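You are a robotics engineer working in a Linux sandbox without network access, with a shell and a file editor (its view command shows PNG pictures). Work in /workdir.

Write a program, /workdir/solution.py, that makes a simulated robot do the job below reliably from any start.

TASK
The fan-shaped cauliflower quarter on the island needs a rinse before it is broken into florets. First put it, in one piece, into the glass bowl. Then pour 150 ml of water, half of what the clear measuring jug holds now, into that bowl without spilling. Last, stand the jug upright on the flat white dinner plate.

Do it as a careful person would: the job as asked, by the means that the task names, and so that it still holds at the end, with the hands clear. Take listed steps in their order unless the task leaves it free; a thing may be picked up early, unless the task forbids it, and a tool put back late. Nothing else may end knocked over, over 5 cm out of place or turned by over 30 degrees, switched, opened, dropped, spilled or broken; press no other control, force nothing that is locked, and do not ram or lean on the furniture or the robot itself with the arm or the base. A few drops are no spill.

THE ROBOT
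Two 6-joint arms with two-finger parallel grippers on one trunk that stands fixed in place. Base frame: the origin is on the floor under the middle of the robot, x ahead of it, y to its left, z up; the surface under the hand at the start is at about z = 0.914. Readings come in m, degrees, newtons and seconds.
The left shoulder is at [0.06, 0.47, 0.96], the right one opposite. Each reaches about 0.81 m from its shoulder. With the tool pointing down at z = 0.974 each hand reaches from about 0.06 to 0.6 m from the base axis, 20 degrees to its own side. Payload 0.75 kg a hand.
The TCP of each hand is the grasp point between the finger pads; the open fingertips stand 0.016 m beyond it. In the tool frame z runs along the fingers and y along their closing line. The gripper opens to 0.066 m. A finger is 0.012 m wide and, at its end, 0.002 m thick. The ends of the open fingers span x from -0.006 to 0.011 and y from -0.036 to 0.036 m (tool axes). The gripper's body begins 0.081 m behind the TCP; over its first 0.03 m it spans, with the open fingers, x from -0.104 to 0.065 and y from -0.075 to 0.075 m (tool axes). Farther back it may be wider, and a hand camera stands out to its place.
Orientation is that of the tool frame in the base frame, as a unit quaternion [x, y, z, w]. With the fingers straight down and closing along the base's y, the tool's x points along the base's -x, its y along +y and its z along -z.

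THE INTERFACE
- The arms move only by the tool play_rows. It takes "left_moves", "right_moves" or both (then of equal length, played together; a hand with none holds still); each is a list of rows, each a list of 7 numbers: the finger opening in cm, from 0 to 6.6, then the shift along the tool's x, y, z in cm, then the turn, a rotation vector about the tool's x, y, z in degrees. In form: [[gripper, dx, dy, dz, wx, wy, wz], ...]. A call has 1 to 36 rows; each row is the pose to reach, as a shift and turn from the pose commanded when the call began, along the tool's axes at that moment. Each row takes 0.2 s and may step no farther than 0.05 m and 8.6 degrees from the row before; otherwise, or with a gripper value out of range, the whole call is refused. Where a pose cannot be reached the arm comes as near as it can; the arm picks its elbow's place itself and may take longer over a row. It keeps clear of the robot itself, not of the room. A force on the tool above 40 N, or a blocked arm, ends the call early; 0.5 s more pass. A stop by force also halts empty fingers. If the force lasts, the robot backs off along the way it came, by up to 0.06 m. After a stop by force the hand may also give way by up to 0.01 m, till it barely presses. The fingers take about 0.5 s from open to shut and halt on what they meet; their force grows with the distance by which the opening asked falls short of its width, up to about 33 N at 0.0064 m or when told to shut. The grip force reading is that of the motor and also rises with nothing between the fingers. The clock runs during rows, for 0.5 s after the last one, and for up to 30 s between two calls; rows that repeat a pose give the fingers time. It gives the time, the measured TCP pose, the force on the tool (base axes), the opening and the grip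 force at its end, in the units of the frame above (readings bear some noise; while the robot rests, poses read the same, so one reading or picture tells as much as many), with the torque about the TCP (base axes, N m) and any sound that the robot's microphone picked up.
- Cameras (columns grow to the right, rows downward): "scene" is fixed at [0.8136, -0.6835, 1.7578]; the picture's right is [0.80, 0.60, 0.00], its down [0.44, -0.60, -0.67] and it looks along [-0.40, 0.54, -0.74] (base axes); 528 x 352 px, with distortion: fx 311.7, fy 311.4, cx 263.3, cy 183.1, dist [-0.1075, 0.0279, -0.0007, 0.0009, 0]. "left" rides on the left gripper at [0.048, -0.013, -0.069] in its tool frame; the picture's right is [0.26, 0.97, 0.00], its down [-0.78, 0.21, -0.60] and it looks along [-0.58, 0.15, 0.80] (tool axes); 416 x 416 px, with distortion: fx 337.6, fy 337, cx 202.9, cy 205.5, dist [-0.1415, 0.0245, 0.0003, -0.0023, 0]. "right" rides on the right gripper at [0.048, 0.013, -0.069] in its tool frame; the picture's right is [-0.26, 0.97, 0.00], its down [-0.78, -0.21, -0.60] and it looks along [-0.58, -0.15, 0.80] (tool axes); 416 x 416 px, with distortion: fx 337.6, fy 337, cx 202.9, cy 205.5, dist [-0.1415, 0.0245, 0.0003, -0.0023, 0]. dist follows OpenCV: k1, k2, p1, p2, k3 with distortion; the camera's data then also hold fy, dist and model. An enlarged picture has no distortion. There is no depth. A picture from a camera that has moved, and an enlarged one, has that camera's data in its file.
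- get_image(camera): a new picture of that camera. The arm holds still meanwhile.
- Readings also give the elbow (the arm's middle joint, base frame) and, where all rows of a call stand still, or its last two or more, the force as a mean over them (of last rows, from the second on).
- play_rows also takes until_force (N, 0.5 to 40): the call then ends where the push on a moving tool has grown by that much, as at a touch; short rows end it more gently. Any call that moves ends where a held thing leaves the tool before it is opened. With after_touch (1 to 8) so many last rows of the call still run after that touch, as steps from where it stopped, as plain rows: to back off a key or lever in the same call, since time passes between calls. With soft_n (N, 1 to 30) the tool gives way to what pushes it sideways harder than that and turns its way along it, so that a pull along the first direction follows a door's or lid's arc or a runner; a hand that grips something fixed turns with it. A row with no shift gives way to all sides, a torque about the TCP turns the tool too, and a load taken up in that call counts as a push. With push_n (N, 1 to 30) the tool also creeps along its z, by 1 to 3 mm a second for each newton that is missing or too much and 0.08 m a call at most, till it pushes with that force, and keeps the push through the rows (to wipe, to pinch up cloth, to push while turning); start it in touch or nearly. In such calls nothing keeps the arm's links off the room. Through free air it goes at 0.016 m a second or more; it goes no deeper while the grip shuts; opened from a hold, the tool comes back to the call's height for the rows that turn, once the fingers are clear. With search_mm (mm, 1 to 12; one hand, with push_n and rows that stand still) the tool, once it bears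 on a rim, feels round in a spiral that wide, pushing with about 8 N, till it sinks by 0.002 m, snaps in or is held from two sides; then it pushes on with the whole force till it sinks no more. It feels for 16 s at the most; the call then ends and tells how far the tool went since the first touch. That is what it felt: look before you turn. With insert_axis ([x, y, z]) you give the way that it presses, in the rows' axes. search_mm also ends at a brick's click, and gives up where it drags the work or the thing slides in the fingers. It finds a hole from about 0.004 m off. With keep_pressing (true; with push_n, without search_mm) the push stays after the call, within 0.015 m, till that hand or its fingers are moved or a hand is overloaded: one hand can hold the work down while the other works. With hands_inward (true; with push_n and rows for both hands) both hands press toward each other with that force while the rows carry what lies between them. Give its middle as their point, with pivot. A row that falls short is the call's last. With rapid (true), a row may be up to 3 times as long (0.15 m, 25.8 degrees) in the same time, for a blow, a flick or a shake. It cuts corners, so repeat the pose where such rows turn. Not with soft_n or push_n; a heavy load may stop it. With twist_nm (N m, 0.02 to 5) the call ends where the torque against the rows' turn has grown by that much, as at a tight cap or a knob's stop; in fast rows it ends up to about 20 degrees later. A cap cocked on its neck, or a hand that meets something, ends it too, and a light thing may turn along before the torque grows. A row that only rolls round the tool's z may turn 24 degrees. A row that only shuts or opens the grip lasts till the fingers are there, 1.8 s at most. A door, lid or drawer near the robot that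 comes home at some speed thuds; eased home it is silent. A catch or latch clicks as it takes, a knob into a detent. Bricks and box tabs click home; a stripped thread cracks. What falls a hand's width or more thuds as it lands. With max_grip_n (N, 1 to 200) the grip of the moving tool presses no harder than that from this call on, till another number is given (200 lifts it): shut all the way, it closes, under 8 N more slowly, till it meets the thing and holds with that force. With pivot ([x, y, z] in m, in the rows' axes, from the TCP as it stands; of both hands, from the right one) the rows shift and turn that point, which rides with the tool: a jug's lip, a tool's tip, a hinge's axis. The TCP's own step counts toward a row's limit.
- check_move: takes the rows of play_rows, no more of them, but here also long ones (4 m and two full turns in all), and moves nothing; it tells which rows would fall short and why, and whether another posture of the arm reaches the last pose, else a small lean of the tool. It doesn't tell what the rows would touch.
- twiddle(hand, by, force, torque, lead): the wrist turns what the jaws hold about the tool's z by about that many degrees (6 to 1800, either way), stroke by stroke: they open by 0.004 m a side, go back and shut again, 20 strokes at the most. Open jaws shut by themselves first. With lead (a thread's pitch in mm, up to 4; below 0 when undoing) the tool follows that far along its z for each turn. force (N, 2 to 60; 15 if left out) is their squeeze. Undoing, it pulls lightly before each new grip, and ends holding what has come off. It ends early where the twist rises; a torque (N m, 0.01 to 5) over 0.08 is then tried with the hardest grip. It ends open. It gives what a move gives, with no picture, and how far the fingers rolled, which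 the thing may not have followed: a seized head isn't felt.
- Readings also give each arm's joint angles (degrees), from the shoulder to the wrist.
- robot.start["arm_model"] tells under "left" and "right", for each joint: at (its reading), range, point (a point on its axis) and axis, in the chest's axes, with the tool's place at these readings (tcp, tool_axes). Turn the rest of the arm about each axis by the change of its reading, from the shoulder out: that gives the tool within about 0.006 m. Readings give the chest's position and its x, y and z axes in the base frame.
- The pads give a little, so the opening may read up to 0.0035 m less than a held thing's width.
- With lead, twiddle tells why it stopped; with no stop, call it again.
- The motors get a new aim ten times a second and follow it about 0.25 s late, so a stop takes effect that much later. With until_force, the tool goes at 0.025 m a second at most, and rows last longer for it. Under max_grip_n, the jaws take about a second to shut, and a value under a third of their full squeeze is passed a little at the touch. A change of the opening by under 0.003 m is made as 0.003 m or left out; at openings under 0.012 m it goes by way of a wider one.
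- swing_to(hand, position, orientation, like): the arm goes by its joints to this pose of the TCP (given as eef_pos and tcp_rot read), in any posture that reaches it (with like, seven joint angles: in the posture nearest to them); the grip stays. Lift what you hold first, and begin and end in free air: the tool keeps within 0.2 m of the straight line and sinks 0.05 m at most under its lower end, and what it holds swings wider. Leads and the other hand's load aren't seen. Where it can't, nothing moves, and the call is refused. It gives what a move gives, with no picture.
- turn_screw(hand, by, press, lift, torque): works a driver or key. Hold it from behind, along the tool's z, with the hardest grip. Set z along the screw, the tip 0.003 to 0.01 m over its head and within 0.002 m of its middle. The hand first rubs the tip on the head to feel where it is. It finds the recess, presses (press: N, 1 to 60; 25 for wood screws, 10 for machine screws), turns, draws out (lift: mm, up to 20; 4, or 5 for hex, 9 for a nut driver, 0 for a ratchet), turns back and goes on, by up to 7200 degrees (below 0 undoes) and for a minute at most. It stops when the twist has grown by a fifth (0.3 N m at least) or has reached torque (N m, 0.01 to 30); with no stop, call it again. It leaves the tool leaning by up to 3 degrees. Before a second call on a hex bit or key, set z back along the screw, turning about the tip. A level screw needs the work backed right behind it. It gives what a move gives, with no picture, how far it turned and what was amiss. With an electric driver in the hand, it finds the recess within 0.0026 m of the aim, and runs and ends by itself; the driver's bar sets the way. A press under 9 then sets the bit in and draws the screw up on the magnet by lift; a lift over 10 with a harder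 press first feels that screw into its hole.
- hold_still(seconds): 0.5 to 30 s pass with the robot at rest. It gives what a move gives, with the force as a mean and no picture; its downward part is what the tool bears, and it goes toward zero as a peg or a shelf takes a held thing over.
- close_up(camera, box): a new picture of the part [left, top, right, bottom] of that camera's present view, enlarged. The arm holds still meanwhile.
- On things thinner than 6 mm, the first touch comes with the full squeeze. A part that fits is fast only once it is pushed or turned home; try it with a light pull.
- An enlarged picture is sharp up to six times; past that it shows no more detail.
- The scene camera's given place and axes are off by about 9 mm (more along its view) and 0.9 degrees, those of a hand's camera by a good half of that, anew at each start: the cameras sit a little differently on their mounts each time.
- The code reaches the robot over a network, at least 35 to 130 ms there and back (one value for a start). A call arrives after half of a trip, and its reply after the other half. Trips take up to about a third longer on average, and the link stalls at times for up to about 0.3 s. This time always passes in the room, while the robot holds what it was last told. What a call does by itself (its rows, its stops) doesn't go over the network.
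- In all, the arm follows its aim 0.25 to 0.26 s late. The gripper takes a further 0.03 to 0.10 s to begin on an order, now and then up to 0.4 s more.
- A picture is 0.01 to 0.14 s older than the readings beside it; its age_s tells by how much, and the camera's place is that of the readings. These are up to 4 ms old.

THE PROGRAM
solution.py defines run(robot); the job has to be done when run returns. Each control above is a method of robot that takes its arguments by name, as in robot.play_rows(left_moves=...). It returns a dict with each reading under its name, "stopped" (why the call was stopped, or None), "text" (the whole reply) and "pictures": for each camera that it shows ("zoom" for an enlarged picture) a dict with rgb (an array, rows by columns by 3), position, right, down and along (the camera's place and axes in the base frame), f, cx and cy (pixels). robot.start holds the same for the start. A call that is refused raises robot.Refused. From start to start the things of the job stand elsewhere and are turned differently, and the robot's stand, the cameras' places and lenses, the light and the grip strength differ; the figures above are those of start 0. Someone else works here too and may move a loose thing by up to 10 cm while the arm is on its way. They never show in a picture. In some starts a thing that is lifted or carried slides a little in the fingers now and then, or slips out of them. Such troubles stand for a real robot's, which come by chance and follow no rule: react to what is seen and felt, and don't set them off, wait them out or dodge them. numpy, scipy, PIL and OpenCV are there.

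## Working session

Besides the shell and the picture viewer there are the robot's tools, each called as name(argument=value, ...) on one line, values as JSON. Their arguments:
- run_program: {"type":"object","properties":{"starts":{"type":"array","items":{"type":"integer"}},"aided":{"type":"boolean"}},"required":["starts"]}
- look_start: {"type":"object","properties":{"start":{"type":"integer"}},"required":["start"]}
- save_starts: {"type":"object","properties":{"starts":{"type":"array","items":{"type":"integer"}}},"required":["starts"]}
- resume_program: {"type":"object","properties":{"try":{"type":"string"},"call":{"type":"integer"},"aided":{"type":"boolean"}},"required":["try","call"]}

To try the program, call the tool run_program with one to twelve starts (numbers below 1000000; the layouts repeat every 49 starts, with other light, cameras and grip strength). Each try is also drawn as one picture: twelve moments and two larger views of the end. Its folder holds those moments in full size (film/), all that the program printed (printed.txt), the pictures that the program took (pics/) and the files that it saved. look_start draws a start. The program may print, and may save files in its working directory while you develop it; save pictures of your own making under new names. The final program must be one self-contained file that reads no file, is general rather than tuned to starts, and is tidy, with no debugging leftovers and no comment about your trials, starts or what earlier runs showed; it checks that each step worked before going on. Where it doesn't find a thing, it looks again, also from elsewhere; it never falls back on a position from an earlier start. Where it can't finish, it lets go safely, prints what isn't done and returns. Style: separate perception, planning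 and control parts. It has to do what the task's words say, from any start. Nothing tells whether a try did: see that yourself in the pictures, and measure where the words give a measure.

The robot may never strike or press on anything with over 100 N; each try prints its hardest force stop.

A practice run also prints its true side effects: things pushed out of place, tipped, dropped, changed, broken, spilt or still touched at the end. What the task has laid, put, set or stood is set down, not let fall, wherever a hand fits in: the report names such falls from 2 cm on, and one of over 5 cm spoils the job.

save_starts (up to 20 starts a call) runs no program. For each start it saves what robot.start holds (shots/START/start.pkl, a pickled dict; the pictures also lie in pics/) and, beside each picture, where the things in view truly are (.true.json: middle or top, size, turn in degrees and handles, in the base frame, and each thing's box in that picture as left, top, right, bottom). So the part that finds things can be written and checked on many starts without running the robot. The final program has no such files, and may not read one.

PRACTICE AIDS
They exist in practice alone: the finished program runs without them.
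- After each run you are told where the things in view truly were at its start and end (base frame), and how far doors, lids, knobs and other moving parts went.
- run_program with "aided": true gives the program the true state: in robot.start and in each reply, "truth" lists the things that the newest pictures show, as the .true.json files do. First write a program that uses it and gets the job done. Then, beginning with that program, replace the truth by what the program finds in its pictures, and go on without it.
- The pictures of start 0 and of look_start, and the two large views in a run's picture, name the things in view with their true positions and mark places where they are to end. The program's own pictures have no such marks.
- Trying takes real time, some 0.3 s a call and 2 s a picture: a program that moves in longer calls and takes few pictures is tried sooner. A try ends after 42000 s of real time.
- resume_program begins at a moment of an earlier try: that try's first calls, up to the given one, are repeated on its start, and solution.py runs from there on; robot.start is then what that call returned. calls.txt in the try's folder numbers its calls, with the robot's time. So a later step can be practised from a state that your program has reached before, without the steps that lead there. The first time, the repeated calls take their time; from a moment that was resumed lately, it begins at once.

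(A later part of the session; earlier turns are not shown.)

```bash
cd /workdir; cat src/f_arm.py src/g_plan.py
```

```text
# ----------------------------------------------------------------------------
# Planning: reach and clearance
# ----------------------------------------------------------------------------


class Arm:
    """Closed-form kinematics of one arm, and the room that it takes up."""

    UPPER, FOREARM, HAND = np.hypot(0.3, 0.06), 0.3, 0.2
    CRANK = np.arctan2(0.06, 0.3)
    # Balls (x, y, z, radius) that cover the gripper, in the tool frame.
    BALLS = np.array([(0, 0.025, 0, 0.012), (0, -0.025, 0, 0.012), (0, 0.032, -0.035, 0.018),
                      (0, -0.032, -0.035, 0.018), (0, 0.042, -0.07, 0.025), (0, -0.042, -0.07, 0.025),
                      (0, 0.045, -0.098, 0.032), (0, -0.045, -0.098, 0.032), (0.043, 0, -0.085, 0.022),
                      (-0.075, 0, -0.1, 0.032), (0, 0, -0.115, 0.042), (0, 0, -0.16, 0.04),
                      (0, 0, -0.2, 0.04)])

    def __init__(self, side, start):
        model = start["arm_model"][side]
        self.side = side
        self.shoulder = np.add(start["chest position"], model["point"][1])
        self.signs = np.array([-1, 1, 1, -1, 1, -1] if side == "left" else [1] * 6)
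        self.low, self.high = np.delete(np.array(model["range"], float), 2, axis=0).T

    def solve(self, poses):
        """For each pose: the joint angles (wrist bent forward), the elbow and the reach to spare."""
        poses = np.asarray(poses)
        wrist = poses[:, :3, 3] - self.HAND * poses[:, :3, 2] - self.shoulder
        span = np.linalg.norm(wrist, axis=1)
        spare = self.UPPER + self.FOREARM - span
        span = np.clip(span, 0.05, self.UPPER + self.FOREARM - 1e-5)
        swivel = np.arctan2(wrist[:, 1], wrist[:, 0])
        lean = (np.arctan2(np.hypot(wrist[:, 0], wrist[:, 1]), wrist[:, 2])
                - np.arccos((self.UPPER ** 2 + span ** 2 - self.FOREARM ** 2) / (2 * self.UPPER * span)))
        bend = np.arccos((span ** 2 - self.UPPER ** 2 - self.FOREARM ** 2) / (2 * self.UPPER * self.FOREARM))
        forearm = Rotation.from_euler("ZY", np.column_stack([swivel, lean + bend])).as_matrix()
        M = forearm.transpose(0, 2, 1) @ poses[:, :3, :3]
        joints = np.column_stack([swivel, lean - self.CRANK, bend + self.CRANK,
                                  np.arctan2(M[:, 1, 2], M[:, 0, 2]), np.arccos(np.clip(M[:, 2, 2], -1, 1)),
                                  np.arctan2(M[:, 2, 1], -M[:, 2, 0])])
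        elbow = self.shoulder + self.UPPER * (np.sin(lean)[:, None] * heading(np.degrees(swivel))
                                              + np.cos(lean)[:, None] * Z)
        return np.degrees(joints) * self.signs, elbow, spare

    def tool_poses(self, joints):
        swivel, lean, bend, *wrist = np.radians(np.asarray(joints) * self.signs).T
        upper, forearm = (Rotation.from_euler("ZY", np.column_stack([swivel, a]))
                          for a in (lean + self.CRANK, lean + bend))
        turns = (forearm * Rotation.from_euler("ZYZ", np.column_stack(wrist))).as_matrix()
        places = (self.shoulder + upper.apply(Z * self.UPPER) + forearm.apply(Z * self.FOREARM)
                  + turns[:, :, 2] * self.HAND)
        return [pose(R, p) for R, p in zip(turns, places)]

    def postures(self, poses):
        """The two ways in which the wrist can follow the poses, as joint angles."""
        joints = self.solve(poses)[0]
        for way in (joints, joints * (1, 1, 1, 1, -1, 1) + (0, 0, 0, 180, 0, 180)):
            way = way.copy()
            way[0] = wrap(way[0])
            yield np.unwrap(way, period=360, axis=0)

    def way(self, poses, now):
        """The joint angles along the poses for an arm that begins near the angles now."""
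        return min(self.postures(poses), key=lambda way: np.abs(way[0] - now).sum())

    def strain(self, poses, now=None):
        """How awkward a path is (inf if it cannot be followed), and the posture to begin it in."""
        cost = penalty(self.solve(poses)[2].min(), 0.008, 0.05)
        ways = list(self.postures(poses)) if now is None else [self.way(poses, now)]
        costs = [penalty(np.minimum(way - self.low, self.high - way).min(), 5, 30)
                 + 0.3 * penalty(np.abs(way[:, 4]).min(), -1, 15)
                 + 0.1 * np.abs(way[:, 3]).max() / 180 for way in ways]
        return cost + min(costs), ways[int(np.argmin(costs))][0]

    def balls(self, poses):
        """Balls that cover the gripper and the forearm at each pose."""
        poses = np.asarray(poses)
        hand = placed_balls(poses, self.BALLS)
        wrist, elbow = hand[:, -1:], np.insert(self.solve(poses)[1], 3, 0.04, axis=1)[:, None]
        return np.concatenate([hand, wrist + (elbow - wrist) * np.linspace(0.2, 1, 5)[:, None]], axis=1)


def penalty(room, least, ample):
    """0 with ample room, rising to 1 with the least room, inf below that."""
    return np.inf if room < least else max(0.0, (ample - room) / (ample - least)) ** 2


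def placed_balls(poses, balls):
    poses = np.asarray(poses)
    centres = balls[:, :3] @ poses[:, :3, :3].transpose(0, 2, 1) + poses[:, None, :3, 3]
    return np.concatenate([centres, np.broadcast_to(balls[:, 3:], centres.shape[:2] + (1,))], axis=2)


def clearance(balls, things):
    """The least gap between the balls and the things ({kind: pose}), each taken as a cone on the table."""
    x, y, z, radius = np.reshape(balls, (-1, 4)).T[:, :, None]
    cx, cy, foot, top, height = np.array([(*T[:2, 3], *kind.SOLID) for kind, T in things.items()]).T
    beside = np.hypot(x - cx, y - cy) - foot - (top - foot) * np.clip((z - TABLE) / height, 0, 1)
    above = z - TABLE - height
    outside = np.hypot(np.maximum(beside, 0), np.maximum(above, 0))
    return float(np.min(outside + np.minimum(np.maximum(beside, above), 0) - radius))


def separation(balls, others):
    a, b = np.reshape(balls, (-1, 1, 4)), np.reshape(others, (1, -1, 4))
    return float(np.min(np.linalg.norm(a[..., :3] - b[..., :3], axis=2) - a[..., 3] - b[..., 3]))


def without(things, kind):
    return {k: T for k, T in things.items() if k is not kind}


def tool_cost(arm, poses, things, now=None):
    """The cost of taking the tool along the poses (inf if it cannot be done), and the posture to begin in."""
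    cost, posture = arm.strain(poses, now)
    if np.isfinite(cost):
        cost += penalty(clearance(arm.balls(poses), things), 0.012, 0.045)
    return cost, posture


def free_route(arm, start, now, goal, posture, things, other_arm):
    """Legs through free air to a goal in a given posture: (pose, None) goes straight, (pose, joints) swings."""
    def raised(T, by):
        return shifted(T, by * (Z - 0.4 * unit((T[:3, 3] - arm.shoulder) * (1, 1, 0))))

    def room(poses):
        balls = arm.balls(poses)
        return min(clearance(balls, things), separation(balls, other_arm) - 0.02,
                   np.min(balls[..., 2] - balls[..., 3]) - TABLE)

    def straight(poses, joints):
        path = through(poses, 0.02, 5)
        way = arm.way(path, joints)
        followed = (arm.solve(path)[2].min() > 0.002 and np.all((way > arm.low) & (way < arm.high))
                    and np.abs(np.diff(way, axis=0)).max() < 30)
        return way[-1], room(path) if followed else -np.inf

    leaving, arriving = (min(0.035, room([T]) - 0.005) for T in (start, goal))
    end, free = straight([start, goal], now)
    if free > min(leaving, arriving) and np.abs(end - posture).max() < 30 and gap(start, goal)[0] < 0.15:
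        return [(goal, None)]
    for up, down in sorted(itertools.product(np.arange(0, 0.25, 0.04), repeat=2), key=sum):
        A, B = raised(start, up), raised(goal, down)
        (first, out), (last, back) = straight([start, A], now), straight([goal, B], posture)
        if out > leaving and back > arriving and room(arm.tool_poses(np.linspace(first, last, 30))) > 0.045:
            return [(A, None)] * bool(up) + [(B, last)] + [(goal, None)] * bool(down)
    return None


def viewpoints(arm, camera, point, distance, things, other_arm, clutter=()):
    """Tool poses, with postures, from which the hand's camera has a clear view of the point; best first."""
    options = []
    outward = bearing(point - arm.shoulder)
    for aside, pitch, far in itertools.product(range(-75, 76, 15), (65, 75, 85), (1.0, 1.25)):
        T = aimed(outward + aside, pitch, np.zeros(3))
        eye = T @ camera
        T = shifted(T, point - eye[:3, 3] - distance * far * eye[:3, 2])
        cost, posture = arm.strain([T])
        balls = arm.balls([T])
        sight = np.insert(point - np.outer(np.linspace(0.02, distance * far, 12), eye[:3, 2]), 3, 0, axis=1)
        cost += (penalty(clearance(balls, things), 0.05, 0.09) + penalty(separation(balls, other_arm), 0.07, 0.14)
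                 + 2 * penalty(separation(sight, other_arm), -0.05, 0.07)
                 + 0.1 * abs(aside) / 75 + 0.01 * abs(pitch - 75) + 0.5 * (far - 1))
        for place in clutter:
            cost += 0.5 * abs(unit((place - point) * (1, 1, 0)) @ unit(eye[:3, 2] * (1, 1, 0))) ** 2
        if np.isfinite(cost):
            options.append((cost, T, posture))
    return [option[1:] for option in sorted(options, key=lambda option: option[0])]


# ----------------------------------------------------------------------------
# Planning: how to handle the quarter
# ----------------------------------------------------------------------------

FINGER_MIDDLE, FINGERTIP = 0.0026, 0.016


def from_fingertips(T):
    """The tool pose that puts the point midway between the fingertips at T."""
    return T @ pose(place=(-FINGER_MIDDLE, 0, -FINGERTIP))


class Cradle:
    """Lifting the narrow end on two fingers rolls the quarter onto its broad end."""

    OPENING = 0.026
    AXIS, NARROW_END = heading(19), heading(109)
    CONTACT = 0.002 * AXIS + 0.058 * NARROW_END - 0.002 * Z
    TOOL = from_fingertips(aimed(-71, 30, CONTACT))
    ROLLS_BY = -0.04 * NARROW_END

    @classmethod
    def path(cls, Q):
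        tool, axis, rolling = Q @ cls.TOOL, Q[:3, :3] @ cls.AXIS, cls.rolling()
        path = [shifted(tool, apply(Q, point) - apply(Q, cls.CONTACT)) for point in rolling]
        return path, shifted(path[-1], 0.05 * np.cross(Z, axis) + 0.02 * Z)

    @classmethod
    def rolling(cls):
        T = np.eye(4)
        floor = Quarter.POINTS[:, 2].min()
        for _ in range(17):
            yield apply(T, cls.CONTACT)
            points = apply(T, Quarter.POINTS)
            T = turned(T, 3 * cls.AXIS, points[points[:, 2] < points[:, 2].min() + 0.002].mean(axis=0))
            T = shifted(T, Z * (floor - apply(T, Quarter.POINTS)[:, 2].min()))


class Pinch:
    """The raised end of the propped quarter, between the coring cut and the underside."""

    OPENING, FORCE, WIDTHS = 0.056, 10.0, (0.022, 0.041)
    NORMAL = Quarter.NORMALS[2]
    END = unit(np.cross(NORMAL, heading(17.7)))
    ACROSS = np.cross(END, NORMAL)
    TOOL = from_fingertips(frame(-END, 0.05 * ACROSS - NORMAL, 0.005 * ACROSS + 0.057 * END + 0.0145 * NORMAL))


def in_bowl(Q, bowl, above=0.0):
    """The quarter, turned as Q, where it lies deepest in the bowl without touching; raised by above."""
    points = Quarter.POINTS @ Q[:3, :3].T

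    def height(aside):
        return np.max(np.interp(np.hypot(*(points[:, :2] + aside).T), *Bowl.INSIDE) - points[:, 2])

    aside = min(itertools.product(np.arange(-0.02, 0.021, 0.004), repeat=2), key=height)
    return pose(Q[:3, :3], bowl[:3, 3] + (*aside, height(aside) + above))


def way_into_bowl(arm, now, Q, held, things):
    """Poses of the held quarter from Q, over the rim, to the bowl's floor; None if there is no way."""
    best = (np.inf, None)
    for spin in range(-90, 91, 10):
        end = in_bowl(turned(Q, Z * spin, Q[:3, 3]), things[Bowl])
        top = TABLE + Bowl.SOLID[2] + Quarter.PROPPED_HEIGHT + 0.03
        way = [Q] + [shifted(T, Z * (top - T[2, 3])) for T in (Q, end)] + [end]
        tools = [T @ held for T in through(way, 0.03, 10)]
        cost = arm.strain(tools, now)[0] + 0.2 * abs(spin) / 90
        cost += penalty(clearance(arm.balls(tools), {k: things[k] for k in things if k not in (Bowl, Quarter)}),
                        0.012, 0.045)
        best = min(best, (cost, way), key=lambda option: option[0])
    return best[1]


# ----------------------------------------------------------------------------
# Planning: how to handle the jug
# ----------------------------------------------------------------------------


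class Grip:
    """A way for one arm to hold the jug: by the handle to carry it, or by the rim to turn it where it stands."""

    def __init__(self, arm, tool, carries):
        self.arm, self.tool, self.carries = arm, tool, carries
        self.opening = 0.034 if carries else 0.05
        self.widths = (0.004, 0.016) if carries else (-0.001, 0.016)
        self.price = 1.0 if carries else 1.3

    @classmethod
    def every(cls, arms):
        for arm, side in itertools.product(arms, (90, -90)):
            on_handle = aimed(side, HANDLE_PITCH, (Jug.HANDLE, 0, 0.106 - 0.0004 * HANDLE_PITCH))
            yield cls(arm, on_handle @ pose(place=(-FINGER_MIDDLE, 0, HANDLE_DEPTH)), True)
            for at in (-135, -105, -75, -45, 45, 75, 105, 135):
                yield cls(arm, aimed(at + side, 45, heading(at) * 0.059 + Z * 0.137), False)

    def cost(self, jugs, things, now=None):
        """The cost of moving the held jug along these poses, and the posture to begin in."""
        cost, posture = tool_cost(self.arm, [J @ self.tool for J in jugs], things, now)
        if np.isfinite(cost):
            cost += penalty(clearance(placed_balls(jugs, Jug.BALLS), things), 0.0, 0.03)
        return cost, posture

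    def cost_at_rest(self, J, things):
        """The cost of taking or leaving the jug where it stands at J."""
        tool = J @ self.tool
        return tool_cost(self.arm, [backed(tool, 0.07), tool, shifted(tool, Z * 0.05)], things)[0]


HANDLE_PITCH, HANDLE_DEPTH = 30, 0.006


def pouring(bowl, side, tilt):
    """The jug's pose at a tilt, pouring from a bearing of the bowl: upright it hangs beside the rim."""
    out, height = (np.interp(tilt, (0, 50, 60), values) for values in ((0.14, 0.035, 0.03), (0.195, 0.175, 0.16)))
    R = rotation(Z * side) @ rotation(-Y * tilt)
    return pose(R, bowl[:3, 3] + heading(side) * out + Z * height - R @ Jug.LIP)


def carrying(start, end, height, long_way):
    """The jug's poses from start to end, upright, with its base at least this high between them."""
    spin = wrap(yaw_of(end) - yaw_of(start))
    spin -= 360 * np.sign(spin) * long_way
    shares = np.linspace(0, 1, 2 + int(max(abs(spin) / 8, level_distance(start[:3, 3], end[:3, 3]) / 0.03)))
    return ([start] + [standing(start[:3, 3] + (end - start)[:3, 3] * s, yaw_of(start) + spin * s, TABLE + height)
                       for s in shares] + [end])


class Carry:
    """One hold on the jug: the grip, the jug's path, and the bowl's side if the path leads to the pour."""

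    def __init__(self, grip, path, posture, side):
        self.grip, self.path, self.posture, self.side = grip, path, posture, side


class JugRoutes:
    """The cheapest chain of holds that takes the jug to the bowl and then onto the plate.

    Between two holds the jug rests on the table, where the other hand or another grip takes over.
    """

    YAWS = range(0, 360, 15)
    TILTS = (0, 12, 25, 38, 50, 62, 76)

    def __init__(self, grips, things, table, last_rest):
        self.grips, self.jug, self.things = grips, things[Jug], without(things, Jug)
        in_place = spins(last_rest, self.YAWS)
        on_table = in_place + [standing(place, yaw) for place in self.free_spots(table) for yaw in self.YAWS]
        self.rests = on_table + [standing(things[Plate][:3, 3], yaw, TABLE + Plate.FLOOR) for yaw in self.YAWS]
        self.on_plate = np.arange(len(self.rests)) >= len(on_table)
        self.tiltings = [[pouring(things[Bowl], side, t) for t in self.TILTS] for side in self.YAWS]
        self.holds = np.array([[g.cost_at_rest(J, self.things) if g.carries or i < len(in_place) else np.inf
                                for i, J in enumerate(self.rests)] for g in grips])
        crowding = [penalty(clearance(placed_balls([J], Jug.BALLS), self.things), 0.008, 0.04) for J in on_table]
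        self.leavings = self.holds + np.pad(crowding, (0, len(self.YAWS)))
        self.pours = np.array([[g.cost(tilting, self.things)[0] if g.carries else np.inf
                                for tilting in self.tiltings] for g in grips])
        self.after = self.costs_to_go(np.where(self.on_plate, 0.0, np.inf), np.inf)
        self.after_pour = (self.leavings + self.after).min(axis=1)
        self.before = self.costs_to_go(np.full(len(self.rests), np.inf), self.pours.min(axis=1) + self.after_pour)

    def free_spots(self, table):
        """Places between the bowl and the plate, well inside the table's edge, with room for the jug."""
        middle = (self.things[Bowl][:2, 3] + self.things[Plate][:2, 3]) / 2
        spots = [middle + shift for shift in itertools.product(np.arange(-0.16, 0.161, 0.04), repeat=2)]
        return [p for p in spots if cv2.pointPolygonTest(table, tuple(p), True) > 0.07
                and clearance([(*p, TABLE + z, 0.06) for z in (0.02, 0.1)], self.things) > 0.02]

    def costs_to_go(self, costs, finishing):
        """For each rest, the least cost to the job's end if all ways between rests were free."""
        prices = np.array([g.price for g in self.grips])
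        for _ in range(4):
            onward = np.minimum((self.leavings + costs).min(axis=1), finishing)
            via = (self.holds + (prices + onward)[:, None]).min(axis=0)
            costs = np.where(self.on_plate, costs, np.minimum(costs, via))
        return costs

    def moves(self, start, rest, to_pour, held):
        """What may come next: (cost, estimate of what follows, grip's index, rest's index, side's index)."""
        for g in range(len(self.grips)) if held is None else [held]:
            taking = self.grips[g].price + self.holds[g, rest] if held is None else 0
            to_go = self.before if to_pour else self.after
            for r in np.flatnonzero(np.isfinite(taking + self.leavings[g] + to_go)):
                yield taking + self.leavings[g, r] + effort(start, self.rests[r]), to_go[r], g, r, None
            for s in np.flatnonzero(np.isfinite(taking + self.pours[g] + self.after_pour[g]) & to_pour):
                yield taking + self.pours[g, s] + effort(start, self.tiltings[s][0]), self.after_pour[g], g, None, s

    def best_way(self, start, now, g, r, s):
        """The added cost and the Carry for a move, over or around what is in between."""
        grip, best = self.grips[g], (np.inf, None)
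        ending = [self.rests[r]] if s is None else self.tiltings[s]
        for height, long_way in itertools.product((0.06, 0.135) if grip.carries else (0.0,), (False, True)):
            path = carrying(start, ending[0], height, long_way)
            followed, posture = grip.arm.strain([J @ grip.tool for J in path + ending], now)
            if np.isfinite(followed):
                cost = 0.4 * grip.cost(path[1:-1], self.things, posture)[0] + 0.3 * (height > 0.1)
                if cost < best[0]:
                    best = cost, Carry(grip, path, posture, None if s is None else self.YAWS[s])
        return best

    def chain(self, to_pour, held=None, now=None):
        """The Carries from the jug's present pose to the job's end, or None; held is the grip it is in."""
        queue, order, visited = [], itertools.count(), set()

        def branch(spent, chain, start, rest, to_pour, held, now):
            for cost, to_go, *move in self.moves(start, rest, to_pour, held):
                heapq.heappush(queue, (spent + cost + 1.2 * to_go, next(order), spent + cost,
                                       chain, start, now, to_pour, move, None))

        branch(0, [], self.jug, 0, to_pour, None if held is None else self.grips.index(held), now)
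        for _ in range(1500):
            if not queue:
                break
            key, _, spent, chain, start, now, to_pour, (g, r, s), carry = heapq.heappop(queue)
            state = (r, to_pour) if s is None else (g, s, "pour")
            if state in visited:
                continue
            if carry is None:
                cost, carry = self.best_way(start, now, g, r, s)
                if carry:
                    heapq.heappush(queue, (key + cost, next(order), spent + cost,
                                           chain, start, now, to_pour, (g, r, s), carry))
                continue
            visited.add(state)
            if s is not None:
                posture = carry.grip.arm.way([J @ carry.grip.tool for J in carry.path], carry.posture)[-1]
                branch(spent, chain + [carry], carry.path[-1], None, False, g, posture)
            elif self.on_plate[r]:
                return chain + [carry]
            else:
                branch(spent, chain + [carry], self.rests[r], r, to_pour, None, None)
        return None


def effort(start, end):
    return 0.3 * level_distance(start[:3, 3], end[:3, 3]) + 0.001 * abs(wrap(yaw_of(end) - yaw_of(start)))


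class Dosing:
    """Tilts that pour the portion in ever smaller helpings, each corrected by what the last one left."""

    def __init__(self, volume):
        self.left, self.goal = volume, volume - PORTION
        self.tilt = None

    def reached(self, tilt):
        self.tilt = tilt

    def next_tilt(self, left):
        """The next tilt, given the millilitres left in the jug; None when enough is poured."""
        excess, flowed = left - self.goal, self.left - left > 5
        self.left = left
        if excess < 7:
            return None
        if self.tilt is None:
            return Jug.tilt_leaving(self.goal + 0.55 * excess)
        if not flowed:
            return self.tilt + np.clip(0.02 * excess, 0.4, 3)
        return self.tilt + Jug.tilt_leaving(self.goal + 0.4 * max(excess - 25, 0)) - Jug.tilt_leaving(left)
```

```bash
cd /workdir; cat src/h_control.py src/i_workspace.py
```

```text
# ----------------------------------------------------------------------------
# Control: the hands
# ----------------------------------------------------------------------------


class Setback(Exception):
    """A step did not work out; it may be tried again."""


class Link:
    """The robot's controls and its newest readings."""

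    def __init__(self, robot):
        self.robot, self.readings = robot, dict(robot.start)

    def call(self, control, **arguments):
        try:
            reply = getattr(self.robot, control)(**arguments)
        except self.robot.Refused as refusal:
            raise Setback(f"{control} was refused: {refusal}") from refusal
        self.readings.update(reply)
        return reply


class Hand:
    """One arm. Its joints are soft, so it aims past its goal by a bias that offsets the sag."""

    WIDE = 0.066

    def __init__(self, link, side):
        self.link, self.side, self.arm = link, side, Arm(side, link.readings)
        self.opening = self.WIDE
        self.home, self.home_posture = self.pose, self.joints
        self.restart(self.pose)

    def restart(self, T):
        self.goal, self.aim, self.bias = T, T, np.zeros(6)

    def reading(self, name):
        return self.link.readings[f"{self.side}_{name}"]

    @property
    def pose(self):
        return pose(Rotation.from_quat(self.reading("tcp_rot")).as_matrix(), self.reading("eef_pos"))

    @property
    def joints(self):
        return np.delete(self.reading("joint angles"), 2)

    @property
    def width(self):
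        return self.reading("gripper_width")

    def balls(self):
        return self.arm.balls([self.pose])[0]

    def check(self, reply):
        if reply["stopped"]:
            self.restart(self.pose)
            raise Setback(reply["stopped"])

    def play(self, aims, **options):
        for first in range(0, len(aims), 36):
            steps = [inverse(self.aim) @ T for T in aims[first:first + 36]]
            rows = [[100 * self.opening, *(100 * T[:3, 3]).tolist(), *rotvec(T).tolist()] for T in steps]
            reply = self.link.call("play_rows", **{f"{self.side}_moves": rows}, **options)
            self.aim = self.aim @ steps[-1]
            self.check(reply)

    def follow(self, poses, step=0.03, turn=6.0, rest=1):
        """Move through the poses, by step metres and turn degrees a row, and stay for rest rows."""
        biased = [pose(rotation(self.bias[3:]) @ T[:3, :3], T[:3, 3] + self.bias[:3]) for T in poses]
        self.goal = poses[-1]
        self.play(through([self.aim] + biased, step, turn)[1:] + biased[-1:] * rest)

    def trim(self, rounds=2):
        """Shift the aim until the tool is at its goal. Only for free air."""
        for _ in range(rounds):
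            error = np.concatenate([(self.goal - self.pose)[:3, 3], rotvec(self.goal @ inverse(self.pose))])
            if np.linalg.norm(error[:3]) < 0.0015 and np.linalg.norm(error[3:]) < 1:
                return
            limit = np.repeat((0.05, 10), 3)
            self.bias = np.clip(self.bias + error, -limit, limit)
            self.follow([self.goal], step=0.01, turn=3)

    def reach(self, T, step=0.015):
        self.follow([T], step, 5)
        self.trim()

    def swing(self, T, posture):
        reply = self.link.call("swing_to", hand=self.side, position=T[:3, 3].tolist(),
                               orientation=Rotation.from_matrix(T[:3, :3]).as_quat().tolist(),
                               like=np.insert(posture, 2, 0).tolist())
        self.restart(T)
        self.check(reply)

    def fingers(self, opening, rows=4, **options):
        self.opening = opening
        self.play([self.aim] * rows, **options)

    def shut(self, force, rows=8):
        self.fingers(0.0, rows, max_grip_n=force)


# ----------------------------------------------------------------------------
# Control: looking around and moving among the things
# ----------------------------------------------------------------------------


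class Workspace:
    """The hands, the cameras, and where the things were last seen."""

    MIDDLE, EXTENT = np.array([0.5, 0.0, TABLE]), (0.3, 0.62)
    SURE, ENOUGH = 0.5, 0.33

    def __init__(self, robot):
        self.link = Link(robot)
        self.hands = {side: Hand(self.link, side) for side in ("left", "right")}
        self.cameras = Cameras(self.link, self.hands)
        self.things, self.table = {}, None
        self.level = Jug.level(2 * PORTION)
        self.holder = None

    def other(self, hand):
        return self.hands["left" if hand.side == "right" else "right"]

    def travel(self, hand, T, posture):
        """Take an empty hand through free air, moving the other aside if it is in the way."""
        other = self.other(hand)
        legs = free_route(hand.arm, hand.pose, hand.joints, T, posture, self.things, other.balls())
        if legs is None and other is not self.holder and gap(other.goal, other.home)[0] > 0.02:
            self.park(other)
            return self.travel(hand, T, posture)
        if legs is None:
            raise Setback(f"the {hand.side} hand has no free way")
        for goal, joints in legs:
            if joints is None:
                hand.follow([goal], rest=0)
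            else:
                hand.swing(goal, joints)

    def park(self, hand):
        if gap(hand.goal, hand.home)[0] > 0.02:
            hand.goal = hand.home
            self.travel(hand, hand.home, hand.home_posture)

    def stand_off(self, hand, point, distance, busy=None, clutter=(), choice=0):
        """Aim a hand's camera at the point, clear of the balls that the other arm takes up."""
        busy = self.other(hand).balls() if busy is None else busy
        options = viewpoints(hand.arm, self.cameras.on_tool[hand.side], point, distance, self.things, busy, clutter)
        for _ in range(choice):
            options = [o for o in options if gap(o[0], options[0][0])[0] > 0.15]
        if not options:
            raise Setback(f"the {hand.side} camera has no clear view")
        self.travel(hand, *options[0])
        hand.follow([options[0][0]], rest=2)

    def outline(self, kind):
        return Jug.filled(self.level) if kind is Jug else kind.outline

    def fit(self, kind, view, guess, reach):
        """The agreement and pose of a resting thing within reach of a guess."""
        if kind is Jug:
            return fit_jug(view, self.outline(Jug), guess, reach)
        if kind is Quarter:
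            return fit_quarter(view, guess, reach, self.SURE)
        return fit_around(view, kind.outline, [guess], reach)

    def candidates(self, kind, view):
        """Likely places of a thing anywhere in a picture, leaving out those that other things take up."""
        guesses, shape = kind.search(self.MIDDLE + X * 0.3 * (kind is Block), self.level)
        found = scan(view, shape, guesses, self.EXTENT, 0.008 if kind is Quarter else 0.005, 12)
        return [T for _, T in found if self.has_room(kind, T)]

    def has_room(self, kind, T):
        return all(level_distance(T[:3, 3], U[:3, 3]) > 0.7 * (kind.SOLID[0] + other.SOLID[0])
                   for other, U in without(self.things, kind).items() if {kind, other} != {Jug, Plate})

    def sightings(self, kind):
        """Fits of a thing, from the quickest look to the most thorough."""
        def enlarged(camera, guess):
            return self.fit(kind, self.cameras.view(camera, kind.middle(guess), kind.SIZE + 0.04), guess, 0.035)

        def search(camera):
            return (enlarged(camera, guess) for guess in self.candidates(kind, self.cameras.view(camera))[:3])

        if kind in self.things:
            yield enlarged("scene", self.things[kind])
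        yield from search("scene")
        for hand in self.hands.values():
            if hand is not self.holder:
                side = np.sign(hand.arm.shoulder[1])
                point = self.things[kind][:3, 3] if kind in self.things else self.MIDDLE + Y * side * 0.15
                self.stand_off(hand, point, 0.45)
                yield from search(hand.side)
                self.park(hand)
        yield from search("scene")

    def locate(self, kind):
        """Find a resting thing anew, and note where it is."""
        best = (0.0, None)
        for fit in self.sightings(kind):
            best = max(best, fit, key=lambda f: f[0])
            if best[0] > self.SURE:
                break
        if best[0] < self.ENOUGH:
            raise Setback(f"the {kind.__name__.lower()} is nowhere to be seen")
        self.things[kind] = kind.resting(best[1])
        return self.things[kind]

    def survey(self):
        for kind in (Bowl, Plate, Quarter, Jug):
            self.locate(kind)
        view = self.cameras.view("scene")
        for guess in self.candidates(Block, view)[:1]:
            self.things[Block] = Block.resting(fit_near(view, Block.outline, guess, 3)[1])
        self.table = table_outline(view, np.array([T[:2, 3] for T in self.things.values()]))

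    def look_closely(self, hand, kind, guess, reach):
        """The pose of a thing, as the hand that is about to take it sees it."""
        view = self.cameras.view(hand.side)
        fit = fit_around(view, self.outline(kind), spins(guess, (0, -10, 10)), reach, lean=4.0 * (kind is Quarter))
        if fit[0] < self.ENOUGH:
            raise Setback(f"the {kind.__name__.lower()} is not where it was")
        return fit[1]

    def register(self, kind, T):
        """Shift what the scene camera sees so that it agrees with a hand that sees the thing at T."""
        known = self.things[kind]
        view = self.cameras.view("scene", kind.middle(known), kind.SIZE + 0.04)
        score, seen = fit_around(view, self.outline(kind), [known], 0.02)
        shift = (T - seen)[:3, 3] * (1, 1, 0)
        if score > self.ENOUGH + 0.1 and np.linalg.norm(shift) < 0.06:
            self.cameras.scene_shift += shift
            self.things = {k: shifted(U, shift) for k, U in self.things.items()}
            self.table = np.float32(self.table + shift[:2])
        self.things[kind] = kind.resting(T)

    def approach(self, hand, kind, T, tool, posture, distances):
        """Bring the open hand up to a thing in stages, with a new look at each; gives the thing's pose."""
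        self.travel(hand, backed(T @ tool, distances[0]), posture)
        for stage, distance in enumerate(distances):
            hand.reach(backed(T @ tool, distance))
            T = self.look_closely(hand, kind, T, 0.02 if stage else 0.04)
            if stage == 0 and kind is Quarter:
                self.register(kind, T)
            if not np.isfinite(hand.arm.strain([T @ tool], hand.joints)[0]):
                raise Setback(f"the {kind.__name__.lower()} is out of reach")
        return T

    def relate(self, kind, expected, reference):
        """Where the held thing is among the resting ones, from one picture of it and the reference thing."""
        def fits(camera):
            known = self.things[reference]
            ends = kind.middle(expected), reference.middle(known)
            view = self.cameras.view(camera, np.mean(ends, axis=0), np.linalg.norm(ends[0] - ends[1]) / 2 + 0.15)
            score, base = fit_around(view, reference.outline, [known], 0.05)
            if score < self.ENOUGH:
                self.locate(reference)
                return 0.0, None, None
            self.things[reference] = standing(known[:3, 3])
            if level_distance(base[:3, 3], known[:3, 3]) > 0.03:
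                self.locate(reference)
            true = self.things[reference]
            view.pose = pose(place=true[:3, 3]) @ inverse(upright_turn(base)) @ pose(place=-base[:3, 3]) @ view.pose
            view.doubt = (0.0, 0.3)
            held = fit_around(view, self.outline(kind), spins(expected, (0, -10, 10)), 0.04, rise=0.02, lean=6.0)
            return min(score, held[0]), held[1], view

        observer, best = self.other(self.holder), (0.0, None, None)
        for camera, move in ((observer.side, False), ("scene", False), (observer.side, True)):
            if move:
                self.stand_off(observer, kind.middle(expected), 0.42, choice=1)
            best = max(best, fits(camera), key=lambda f: f[0])
            if best[0] > self.ENOUGH + 0.1:
                break
        if best[0] < self.ENOUGH:
            raise Setback(f"the {kind.__name__.lower()} is not to be seen in the hand")
        return best[1]
```

```bash
cd /workdir; cat src/j_job.py dev/dbg.py dev/mkd.sh dev/lib.py
```

```text
# ----------------------------------------------------------------------------
# Control: the job
# ----------------------------------------------------------------------------


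class QuarterJob:
    """Putting the quarter into the bowl in one piece."""

    RELEASE_HEIGHT = 0.007

    def __init__(self, space):
        self.space = space

    def done(self):
        space = self.space
        bowl = space.locate(Bowl)
        centre = bowl[:3, 3] + Z * 0.055
        return paleness(space.cameras.view("scene", centre, 0.17), centre, 0.04) > 0.6

    def step(self):
        Q = self.space.locate(Quarter)
        if tilt_of(Q) < 25:
            self.prop_up(Q)
        else:
            self.move_into_bowl(Q)

    def choose_hand(self, Q, tool):
        options = []
        for hand in self.space.hands.values():
            path = [backed(Q @ tool, d) for d in (0.11, 0.05, 0)]
            options.append((*tool_cost(hand.arm, path, without(self.space.things, Quarter)), hand))
        cost, posture, hand = min(options, key=lambda option: option[0])
        if not np.isfinite(cost):
            raise Setback("no hand can get at the quarter's narrow end")
        return hand, posture

    def prop_up(self, Q):
        space = self.space
        hand, posture = self.choose_hand(Q, Cradle.TOOL)
        Q = space.approach(hand, Quarter, Q, Cradle.TOOL, posture, (0.11, 0.055))
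        path, away = Cradle.path(Q)
        hand.opening = Cradle.OPENING
        hand.reach(backed(path[0], 0.012))
        hand.follow(path, step=0.006, rest=3)
        hand.follow([away], step=0.008)
        hand.fingers(Hand.WIDE, 2)
        space.things[Quarter] = Quarter.resting(Q @ pose(Quarter.PROPPED, Cradle.ROLLS_BY))
        space.park(hand)

    def pinch(self, hand, Q, posture):
        Q = self.space.approach(hand, Quarter, Q, Pinch.TOOL, posture, (0.11, 0.06, 0.025))
        hand.opening = Pinch.OPENING
        hand.follow([backed(Q @ Pinch.TOOL, 0.003)], step=0.006, rest=0)
        hand.reach(Q @ Pinch.TOOL)
        hand.shut(2.0)
        if not Pinch.WIDTHS[0] < hand.width < Pinch.WIDTHS[1]:
            raise Setback("the fingers did not meet the quarter's narrow end")
        hand.shut(Pinch.FORCE, 5)
        self.space.holder = hand
        return Q

    def move_into_bowl(self, Q):
        space = self.space
        hand, posture = self.choose_hand(Q, Pinch.TOOL)
        ends = [Q @ Pinch.TOOL, shifted(in_bowl(Q, space.things[Bowl], 0.12) @ Pinch.TOOL, 0)]
        space.stand_off(space.other(hand), space.things[Bowl][:3, 3] + Z * 0.1, 0.42, hand.arm.balls(ends))
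        Q = self.pinch(hand, Q, posture)
        held, unloaded = inverse(Q) @ hand.goal, hand.bias
        space.locate(Bowl)
        way = way_into_bowl(hand.arm, hand.joints, Q, held, space.things)
        if way is None:
            raise Setback("there is no way from the quarter to the bowl")
        hand.follow([shifted(hand.goal, Z * 0.03)], step=0.004, rest=0)
        hand.follow([way[1] @ held], step=0.012)
        hand.trim(1)
        hand.follow([way[2] @ held], step=0.015, turn=4)
        hand.trim()
        del space.things[Quarter]
        for above in (0.03, self.RELEASE_HEIGHT):
            self.lower(hand, held, above)
        hand.fingers(Hand.WIDE, 5)
        space.holder, hand.bias = None, unloaded
        hand.follow([backed(hand.goal, 0.08)], step=0.01)
        for free in space.hands.values():
            space.park(free)

    def lower(self, hand, held, above):
        """Centre the held quarter over the bowl, then lower it to this height above its resting place."""
        for _ in range(3):
            if hand.width < Pinch.WIDTHS[0] - 0.005:
                raise Setback("the quarter slipped out")
            Q = self.space.relate(Quarter, hand.pose @ inverse(held), Bowl)
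            shift = (in_bowl(Q, self.space.things[Bowl], above) - Q)[:3, 3]
            hand.reach(shifted(hand.pose, shift * (1, 1, 0)), 0.008)
            if np.linalg.norm(shift[:2]) < 0.02:
                return hand.reach(shifted(hand.goal, Z * shift[2]), 0.006)
        raise Setback("the quarter does not come over the bowl")


class JugJob:
    """Pouring the portion into the bowl and standing the jug on the plate."""

    def __init__(self, space):
        self.space = space
        self.grips = list(Grip.every([hand.arm for hand in space.hands.values()]))
        self.dosing = None
        self.poured = False
        self.last_rest = self.hand = self.grip = self.held = self.unloaded = None

    def done(self):
        if not self.poured:
            return False
        jug, plate = (self.space.locate(kind) for kind in (Jug, Plate))
        return level_distance(jug[:3, 3], plate[:3, 3]) < Plate.FLOOR_RADIUS - Jug.FOOT

    def plan(self):
        space = self.space
        routes = JugRoutes(self.grips, space.things, space.table, self.last_rest)
        chain = routes.chain(not self.poured, *((self.grip, self.hand.joints) if space.holder else ()))
        if chain is None:
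            raise Setback("no way was found to move the jug")
        return chain[0]

    def step(self):
        space = self.space
        for kind in (Bowl, Plate, Jug):
            self.last_rest = space.locate(kind)
        carry = self.take(self.inspect())
        if not carry.grip.carries:
            return self.turn(carry)
        self.lift()
        while carry.side is not None:
            self.carry(carry.path[1:])
            self.pour(carry.side)
            space.things[Jug] = self.hand.goal @ inverse(self.held)
            space.locate(Plate)
            carry = self.plan()
        self.carry(carry.path[1:-1])
        self.set_down(carry.path[-1])

    def inspect(self):
        """Look at the jug with the hand that is to take it, until the plan fits what that hand sees."""
        space, carry = self.space, self.plan()
        for _ in range(3):
            hand, J = space.hands[carry.grip.arm.side], space.things[Jug]
            space.park(space.other(hand))
            space.stand_off(hand, Jug.middle(J), 0.3, clutter=[space.things[Bowl][:3, 3]])
            score, J = space.fit(Jug, space.cameras.view(hand.side), J, 0.05)
            if score < space.ENOUGH + 0.1:
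                raise Setback("the jug is not where it was")
            space.register(Jug, J)
            if self.dosing is None:
                self.dosing = Dosing(self.measure(hand.side, J))
            self.last_rest = space.things[Jug]
            carry = self.plan()
            if carry.grip.arm is hand.arm:
                break
        return carry

    def measure(self, camera, J):
        """The millilitres in the upright jug at J."""
        space = self.space
        view = space.cameras.view(camera, Jug.middle(J), Jug.SIZE + 0.015)
        J = fit_near(view, Jug.outline, J, 10, rise=0.01, lean=3.0)[1]
        score, level = water_level(view, J, 0.006, space.level + (0.025 if self.dosing is None else 0.003))
        if score < space.ENOUGH:
            raise Setback("the water's level is not to be seen")
        space.level = level
        return Jug.volume(level)

    def take(self, carry):
        space, grip = self.space, carry.grip
        hand = space.hands[grip.arm.side]
        J = space.approach(hand, Jug, space.things[Jug], grip.tool, carry.posture, (0.1, 0.055))
        hand.opening = grip.opening
        hand.reach(backed(J @ grip.tool, 0.035))
        hand.reach(J @ grip.tool, 0.008)
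        hand.shut(200.0 if grip.carries else 15.0)
        if not grip.widths[0] < hand.width < grip.widths[1]:
            raise Setback("the fingers missed the jug")
        self.hand, self.grip, self.unloaded = hand, grip, hand.bias
        self.held = inverse(space.things[Jug]) @ hand.goal
        space.holder = hand
        return carry

    def turn(self, carry):
        self.hand.follow([shifted(J @ self.held, Z * 0.003) for J in carry.path], step=0.008, turn=3, rest=2)
        self.let_go(carry.path[-1])

    def lift(self):
        self.hand.follow([shifted(self.hand.goal, Z * 0.06)], step=0.006)
        self.hand.trim()

    def carry(self, path):
        self.hand.follow([path[0] @ self.held], step=0.012)
        self.hand.trim(1)
        self.hand.follow([J @ self.held for J in path], step=0.014, turn=4, rest=2)
        self.hand.trim()

    def pour(self, side):
        space, hand = self.space, self.hand
        tilting = [pouring(space.things[Bowl], side, t) for t in JugRoutes.TILTS]
        observer = space.other(hand)
        space.things[Jug] = tilting[0]
        space.stand_off(observer, 0.65 * Jug.middle(tilting[0]) + 0.35 * Bowl.middle(space.things[Bowl]), 0.42,
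                        hand.arm.balls([J @ self.held for J in tilting]), [space.things[Bowl][:3, 3]])
        for _ in range(10):
            bowl = self.line_up(side)
            tilt = self.dosing.next_tilt(self.measure(observer.side, hand.pose @ inverse(self.held)))
            if tilt is None:
                self.poured = True
                return space.park(observer)
            self.dosing.reached(self.tilt(bowl, side, tilt))
        raise Setback("the water does not come out")

    def line_up(self, side):
        """See how the jug hangs beside the bowl; gives the bowl's pose as the holding hand has to take it."""
        space, hand = self.space, self.hand
        seen = space.relate(Jug, hand.pose @ inverse(self.held), Bowl)
        grip_point = self.grip.tool[:3, 3]
        felt = shifted(seen, hand.pose[:3, 3] - apply(seen, grip_point))
        if self.dosing.tilt is None or gap(inverse(felt) @ hand.pose, self.held)[1] > 3:
            self.held = inverse(felt) @ hand.pose
        bowl = shifted(space.things[Bowl], (felt - seen)[:3, 3])
        hand.reach(pouring(bowl, side, 0) @ self.held, 0.01)
        return bowl

    def tilt(self, bowl, side, tilt):
        """Tilt the jug over the bowl, let it run out and right it again; gives the tilt that was read."""
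        hand = self.hand

        def tools(angles):
            return [pouring(bowl, side, t) @ self.held for t in angles]

        hand.follow(tools(np.arange(3, 49, 3)))
        hand.trim()
        hand.follow(tools(np.linspace(48, tilt, 24)), rest=10)
        self.space.link.call("hold_still", seconds=3)
        read = tilt_of(hand.pose @ inverse(self.held))
        hand.follow(tools([*np.arange(tilt, 0, -3), 0]), rest=4)
        hand.trim()
        return read

    def set_down(self, J):
        space, hand = self.space, self.hand
        hand.reach(shifted(J, Z * 0.045) @ self.held, 0.008)
        if J[2, 3] > TABLE + Plate.FLOOR / 2:
            space.things[Jug] = J
            space.stand_off(space.other(hand), Jug.middle(J), 0.45)
            for _ in range(3):
                seen = space.relate(Jug, hand.pose @ inverse(self.held), Plate)
                shift = (space.things[Plate] - seen)[:3, 3] * (1, 1, 0)
                J = shifted(J, shift)
                hand.reach(shifted(hand.goal, shift), 0.008)
                if np.linalg.norm(shift) < 0.015:
                    break
        hand.bias = self.unloaded
        hand.follow([shifted(J, -Z * 0.002) @ self.held], step=0.004, turn=1, rest=3)
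        self.let_go(J)

    def let_go(self, J):
        space, hand = self.space, self.hand
        hand.fingers(self.grip.opening)
        space.holder, space.things[Jug] = None, Jug.resting(J)
        hand.follow([backed(hand.goal, 0.075)], step=0.01)
        hand.fingers(Hand.WIDE, 2)
        for free in space.hands.values():
            space.park(free)


def run(robot):
    space = Workspace(robot)
    space.survey()
    for job in (QuarterJob(space), JugJob(space)):
        for _ in range(8):
            job.step()
            if job.done():
                break


# ======== debug hooks (dev only) ========
import time as _time, traceback as _tb, pickle as _pk
_S = {'n': 0, 'truth': None, 'space': None, 'k': 0}
_log = open('log.txt', 'w')
def L(*a, show=False):
    s = ' '.join(str(x) for x in a); _log.write(f"[{_S['n']}] {s}\n"); _log.flush()
    if show: print(f"[{_S['n']}]", s)
def mm(v): return (np.asarray(v) * 1000).round().astype(int).tolist()
def tr(name):
    for t in _S['truth'] or []:
        if name in t['name']: return (t['centre'], t['yaw'], t['tilt'], t['foot_top_z'][0])
def desc(T): return f"{T[:3,3].round(3).tolist()} yaw {yaw_of(T):.0f} tilt {tilt_of(T):.1f}"
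def _wrap(cls, name):
    def deco(f):
        old = getattr(cls, name)
        setattr(cls, name, lambda self, *a, **k: f(old, self, *a, **k))
    return deco
@_wrap(Link, 'call')
def _(old, self, control, **a):
    r = old(self, control, **a); _S['n'] += 1
    if r.get('truth'): _S['truth'] = r['truth']
    if r.get('stopped'): L('STOP', r['stopped'][:200], show=True)
    return r
@_wrap(Cameras, 'view')
def _(old, self, camera, *a):
    v = old(self, camera, *a); v.tag = f"{_S['n']:03d}{camera[0]}"
    _pk.dump(dict(pose=v.pose, focal=v.focal, centre=v.centre, lens=v.lens, doubt=v.doubt, png=cv2.imencode('.png', v.rgb)[1], hidden=np.packbits(v.hidden), truth=_S['truth']), open(f'v{v.tag}.pkl', 'wb'))
    return v
def _dump(view, shape, T, score):
    if not hasattr(view, 'im'):
        view.im = view.rgb[:, :, ::-1].copy(); view.im[view.hidden, 0] = 120; view.row = 0
    for c in outline_of(shape, view, T):
        for u, v in np.round(c.seen(view, T)[0]).astype(int):
            if 0 <= u < view.im.shape[1] and 0 <= v < view.im.shape[0]: view.im[v:v + 2, u:u + 2] = (0, 0, 255)
    view.row += 1; cv2.putText(view.im, f'{score:.2f}', (3, 14 + 14 * view.row), 0, .45, (0, 255, 0), 1)
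    cv2.imwrite(f'o{view.tag}.jpg', view.im)
_depth = [0]
def _fitter(name, shape_of):
    old = globals()[name]
    def f(view, *a, **k):
        _depth[0] += 1
        try: r = old(view, *a, **k)
        finally: _depth[0] -= 1
        if not _depth[0] and hasattr(view, 'tag'):
            g = a[0] if name == 'fit_quarter' else a[1]; g = g[0] if isinstance(g, list) else g
            shape = shape_of(a); _dump(view, shape, r[1], r[0]); L('  fit', view.tag, getattr(shape, '__qualname__', '').split('.')[0], f'{r[0]:.2f}', desc(r[1]), 'd', mm((r[1] - g)[:3, 3]), rotvec(r[1] @ inverse(g)).round(1).tolist())
            _pk.dump((name, g, r), open(f'f{view.tag}_{view.row}.pkl', 'wb'))
        return r
    globals()[name] = f
for _n in ('fit_near', 'fit_around', 'fit_jug'): _fitter(_n, lambda a: a[0])
_fitter('fit_quarter', lambda a: Quarter.outline)
_wl = water_level
def water_level(view, T, *a):
    r = _wl(view, T, *a); _dump(view, lambda e: Jug.water(e, r[1]), T, r[0]); L('  level', view.tag, f'{r[0]:.2f} {r[1]*1000:.1f} mm {Jug.volume(r[1]):.0f} ml'); return r
_pl = paleness
def paleness(*a):
    r = _pl(*a); L('  pale', round(r, 2)); return r
def _step(cls, name, show=False):
    @_wrap(cls, name)
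    def _(old, self, *a, **k):
        L(name, '...')
        try: r = old(self, *a, **k)
        except Setback as e: L(name, 'SETBACK', str(e)[:120], show=name in ('step', 'done', 'survey')); raise
        sp = self if isinstance(self, Workspace) else self.space; h = sp.holder
        L(name, 'ok', f"t={sp.link.readings['time']:.0f}", '' if h is None else f"w={h.width} g={h.reading('grip_force')} bias={mm(h.bias[:3])}{h.bias[3:].round(1).tolist()} q={h.joints.round().tolist()}", r if isinstance(r, (float, bool, np.bool_)) else '', tr('quarter' if cls is QuarterJob else 'jug'), show=show)
        return r
for _n in ('step', 'done', 'prop_up', 'pinch', 'lower', 'move_into_bowl'): _step(QuarterJob, _n)
for _n in ('step', 'done', 'take', 'turn', 'lift', 'carry', 'line_up', 'tilt', 'set_down', 'let_go'): _step(JugJob, _n)
_step(Workspace, 'survey')
@_wrap(JugJob, 'plan')
def _(old, self):
    c = old(self); L('plan', c.grip.arm.side, 'handle' if c.grip.carries else 'rim', c.side, desc(c.path[-1]), 'h', round(c.path[1][2, 3] - TABLE, 2)); return c
@_wrap(Dosing, 'next_tilt')
def _(old, self, left):
    t = self.tilt; r = old(self, left); L(f'dose read {t and round(t,1)} left {left:.0f} goal {self.goal:.0f} next {r and round(r,1)}', show=True); return r
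_run = run
def run(robot):
    _S['truth'] = robot.start.get('truth')
    try: _run(robot)
    except Exception: L(_tb.format_exc()[-600:], show=True)
#!/bin/bash
cd /workdir; LC_ALL=C; cat $(ls src/*.py | LC_ALL=C sort) dev/dbg.py $1 > solution.py; python3 -c "import ast;exec(open('solution.py').read().split('# ======== debug')[0])"
import glob, json, pickle, sys
for f in sorted(glob.glob('/workdir/src/[a-y]*.py')): exec(compile(open(f).read(),f,'exec'))
np.set_printoptions(suppress=True,linewidth=170,precision=3)
def load(f):
    p=json.load(open(f[:-4]+'.json')); p={k:(np.array(v) if isinstance(v,list) else v) for k,v in p.items()}; p['rgb']=cv2.imread(f)[:,:,::-1].copy(); return p
def shot(s): return pickle.load(open(f'/workdir/shots/{s}/start.pkl','rb'))
def truth(s): 
    T=json.load(open(f'/workdir/shots/{s%49}/pics/000_scene.true.json'))['things']
    return {k:t for t in T for k in('quarter','bowl','jug','plate') if k in t['name'] and 'white' not in t['name']}
def draw(view,shape,T,im=None,col=(0,0,255),k=1):
    if im is None: im=cv2.resize(view.rgb[:,:,::-1],None,fx=k,fy=k,interpolation=cv2.INTER_CUBIC)
    for c in outline_of(shape,view,T):
        for p in c.seen(view,T)[0]:
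            u,v=np.round((p+.5)*k-.5).astype(int)
            if 0<=u<im.shape[1] and 0<=v<im.shape[0]: im[v:v+2,u:u+2]=col
    return im
def sheet(ims,cols,out='view/a.png',k=1):
    H=max(i.shape[0] for i in ims); W=max(i.shape[1] for i in ims); t=[]
    for i in ims:
        c=np.zeros((H,W,3),np.uint8); c[:i.shape[0],:i.shape[1]]=i; t.append(c)
    while len(t)%cols: t.append(t[0]*0)
    im=np.vstack([np.hstack(t[i:i+cols]) for i in range(0,len(t),cols)])
    cv2.imwrite(out,cv2.resize(im,None,fx=k,fy=k,interpolation=cv2.INTER_AREA))
def label(im,s): cv2.putText(im,str(s),(3,14),0,.5,(0,255,0),1); return im
```

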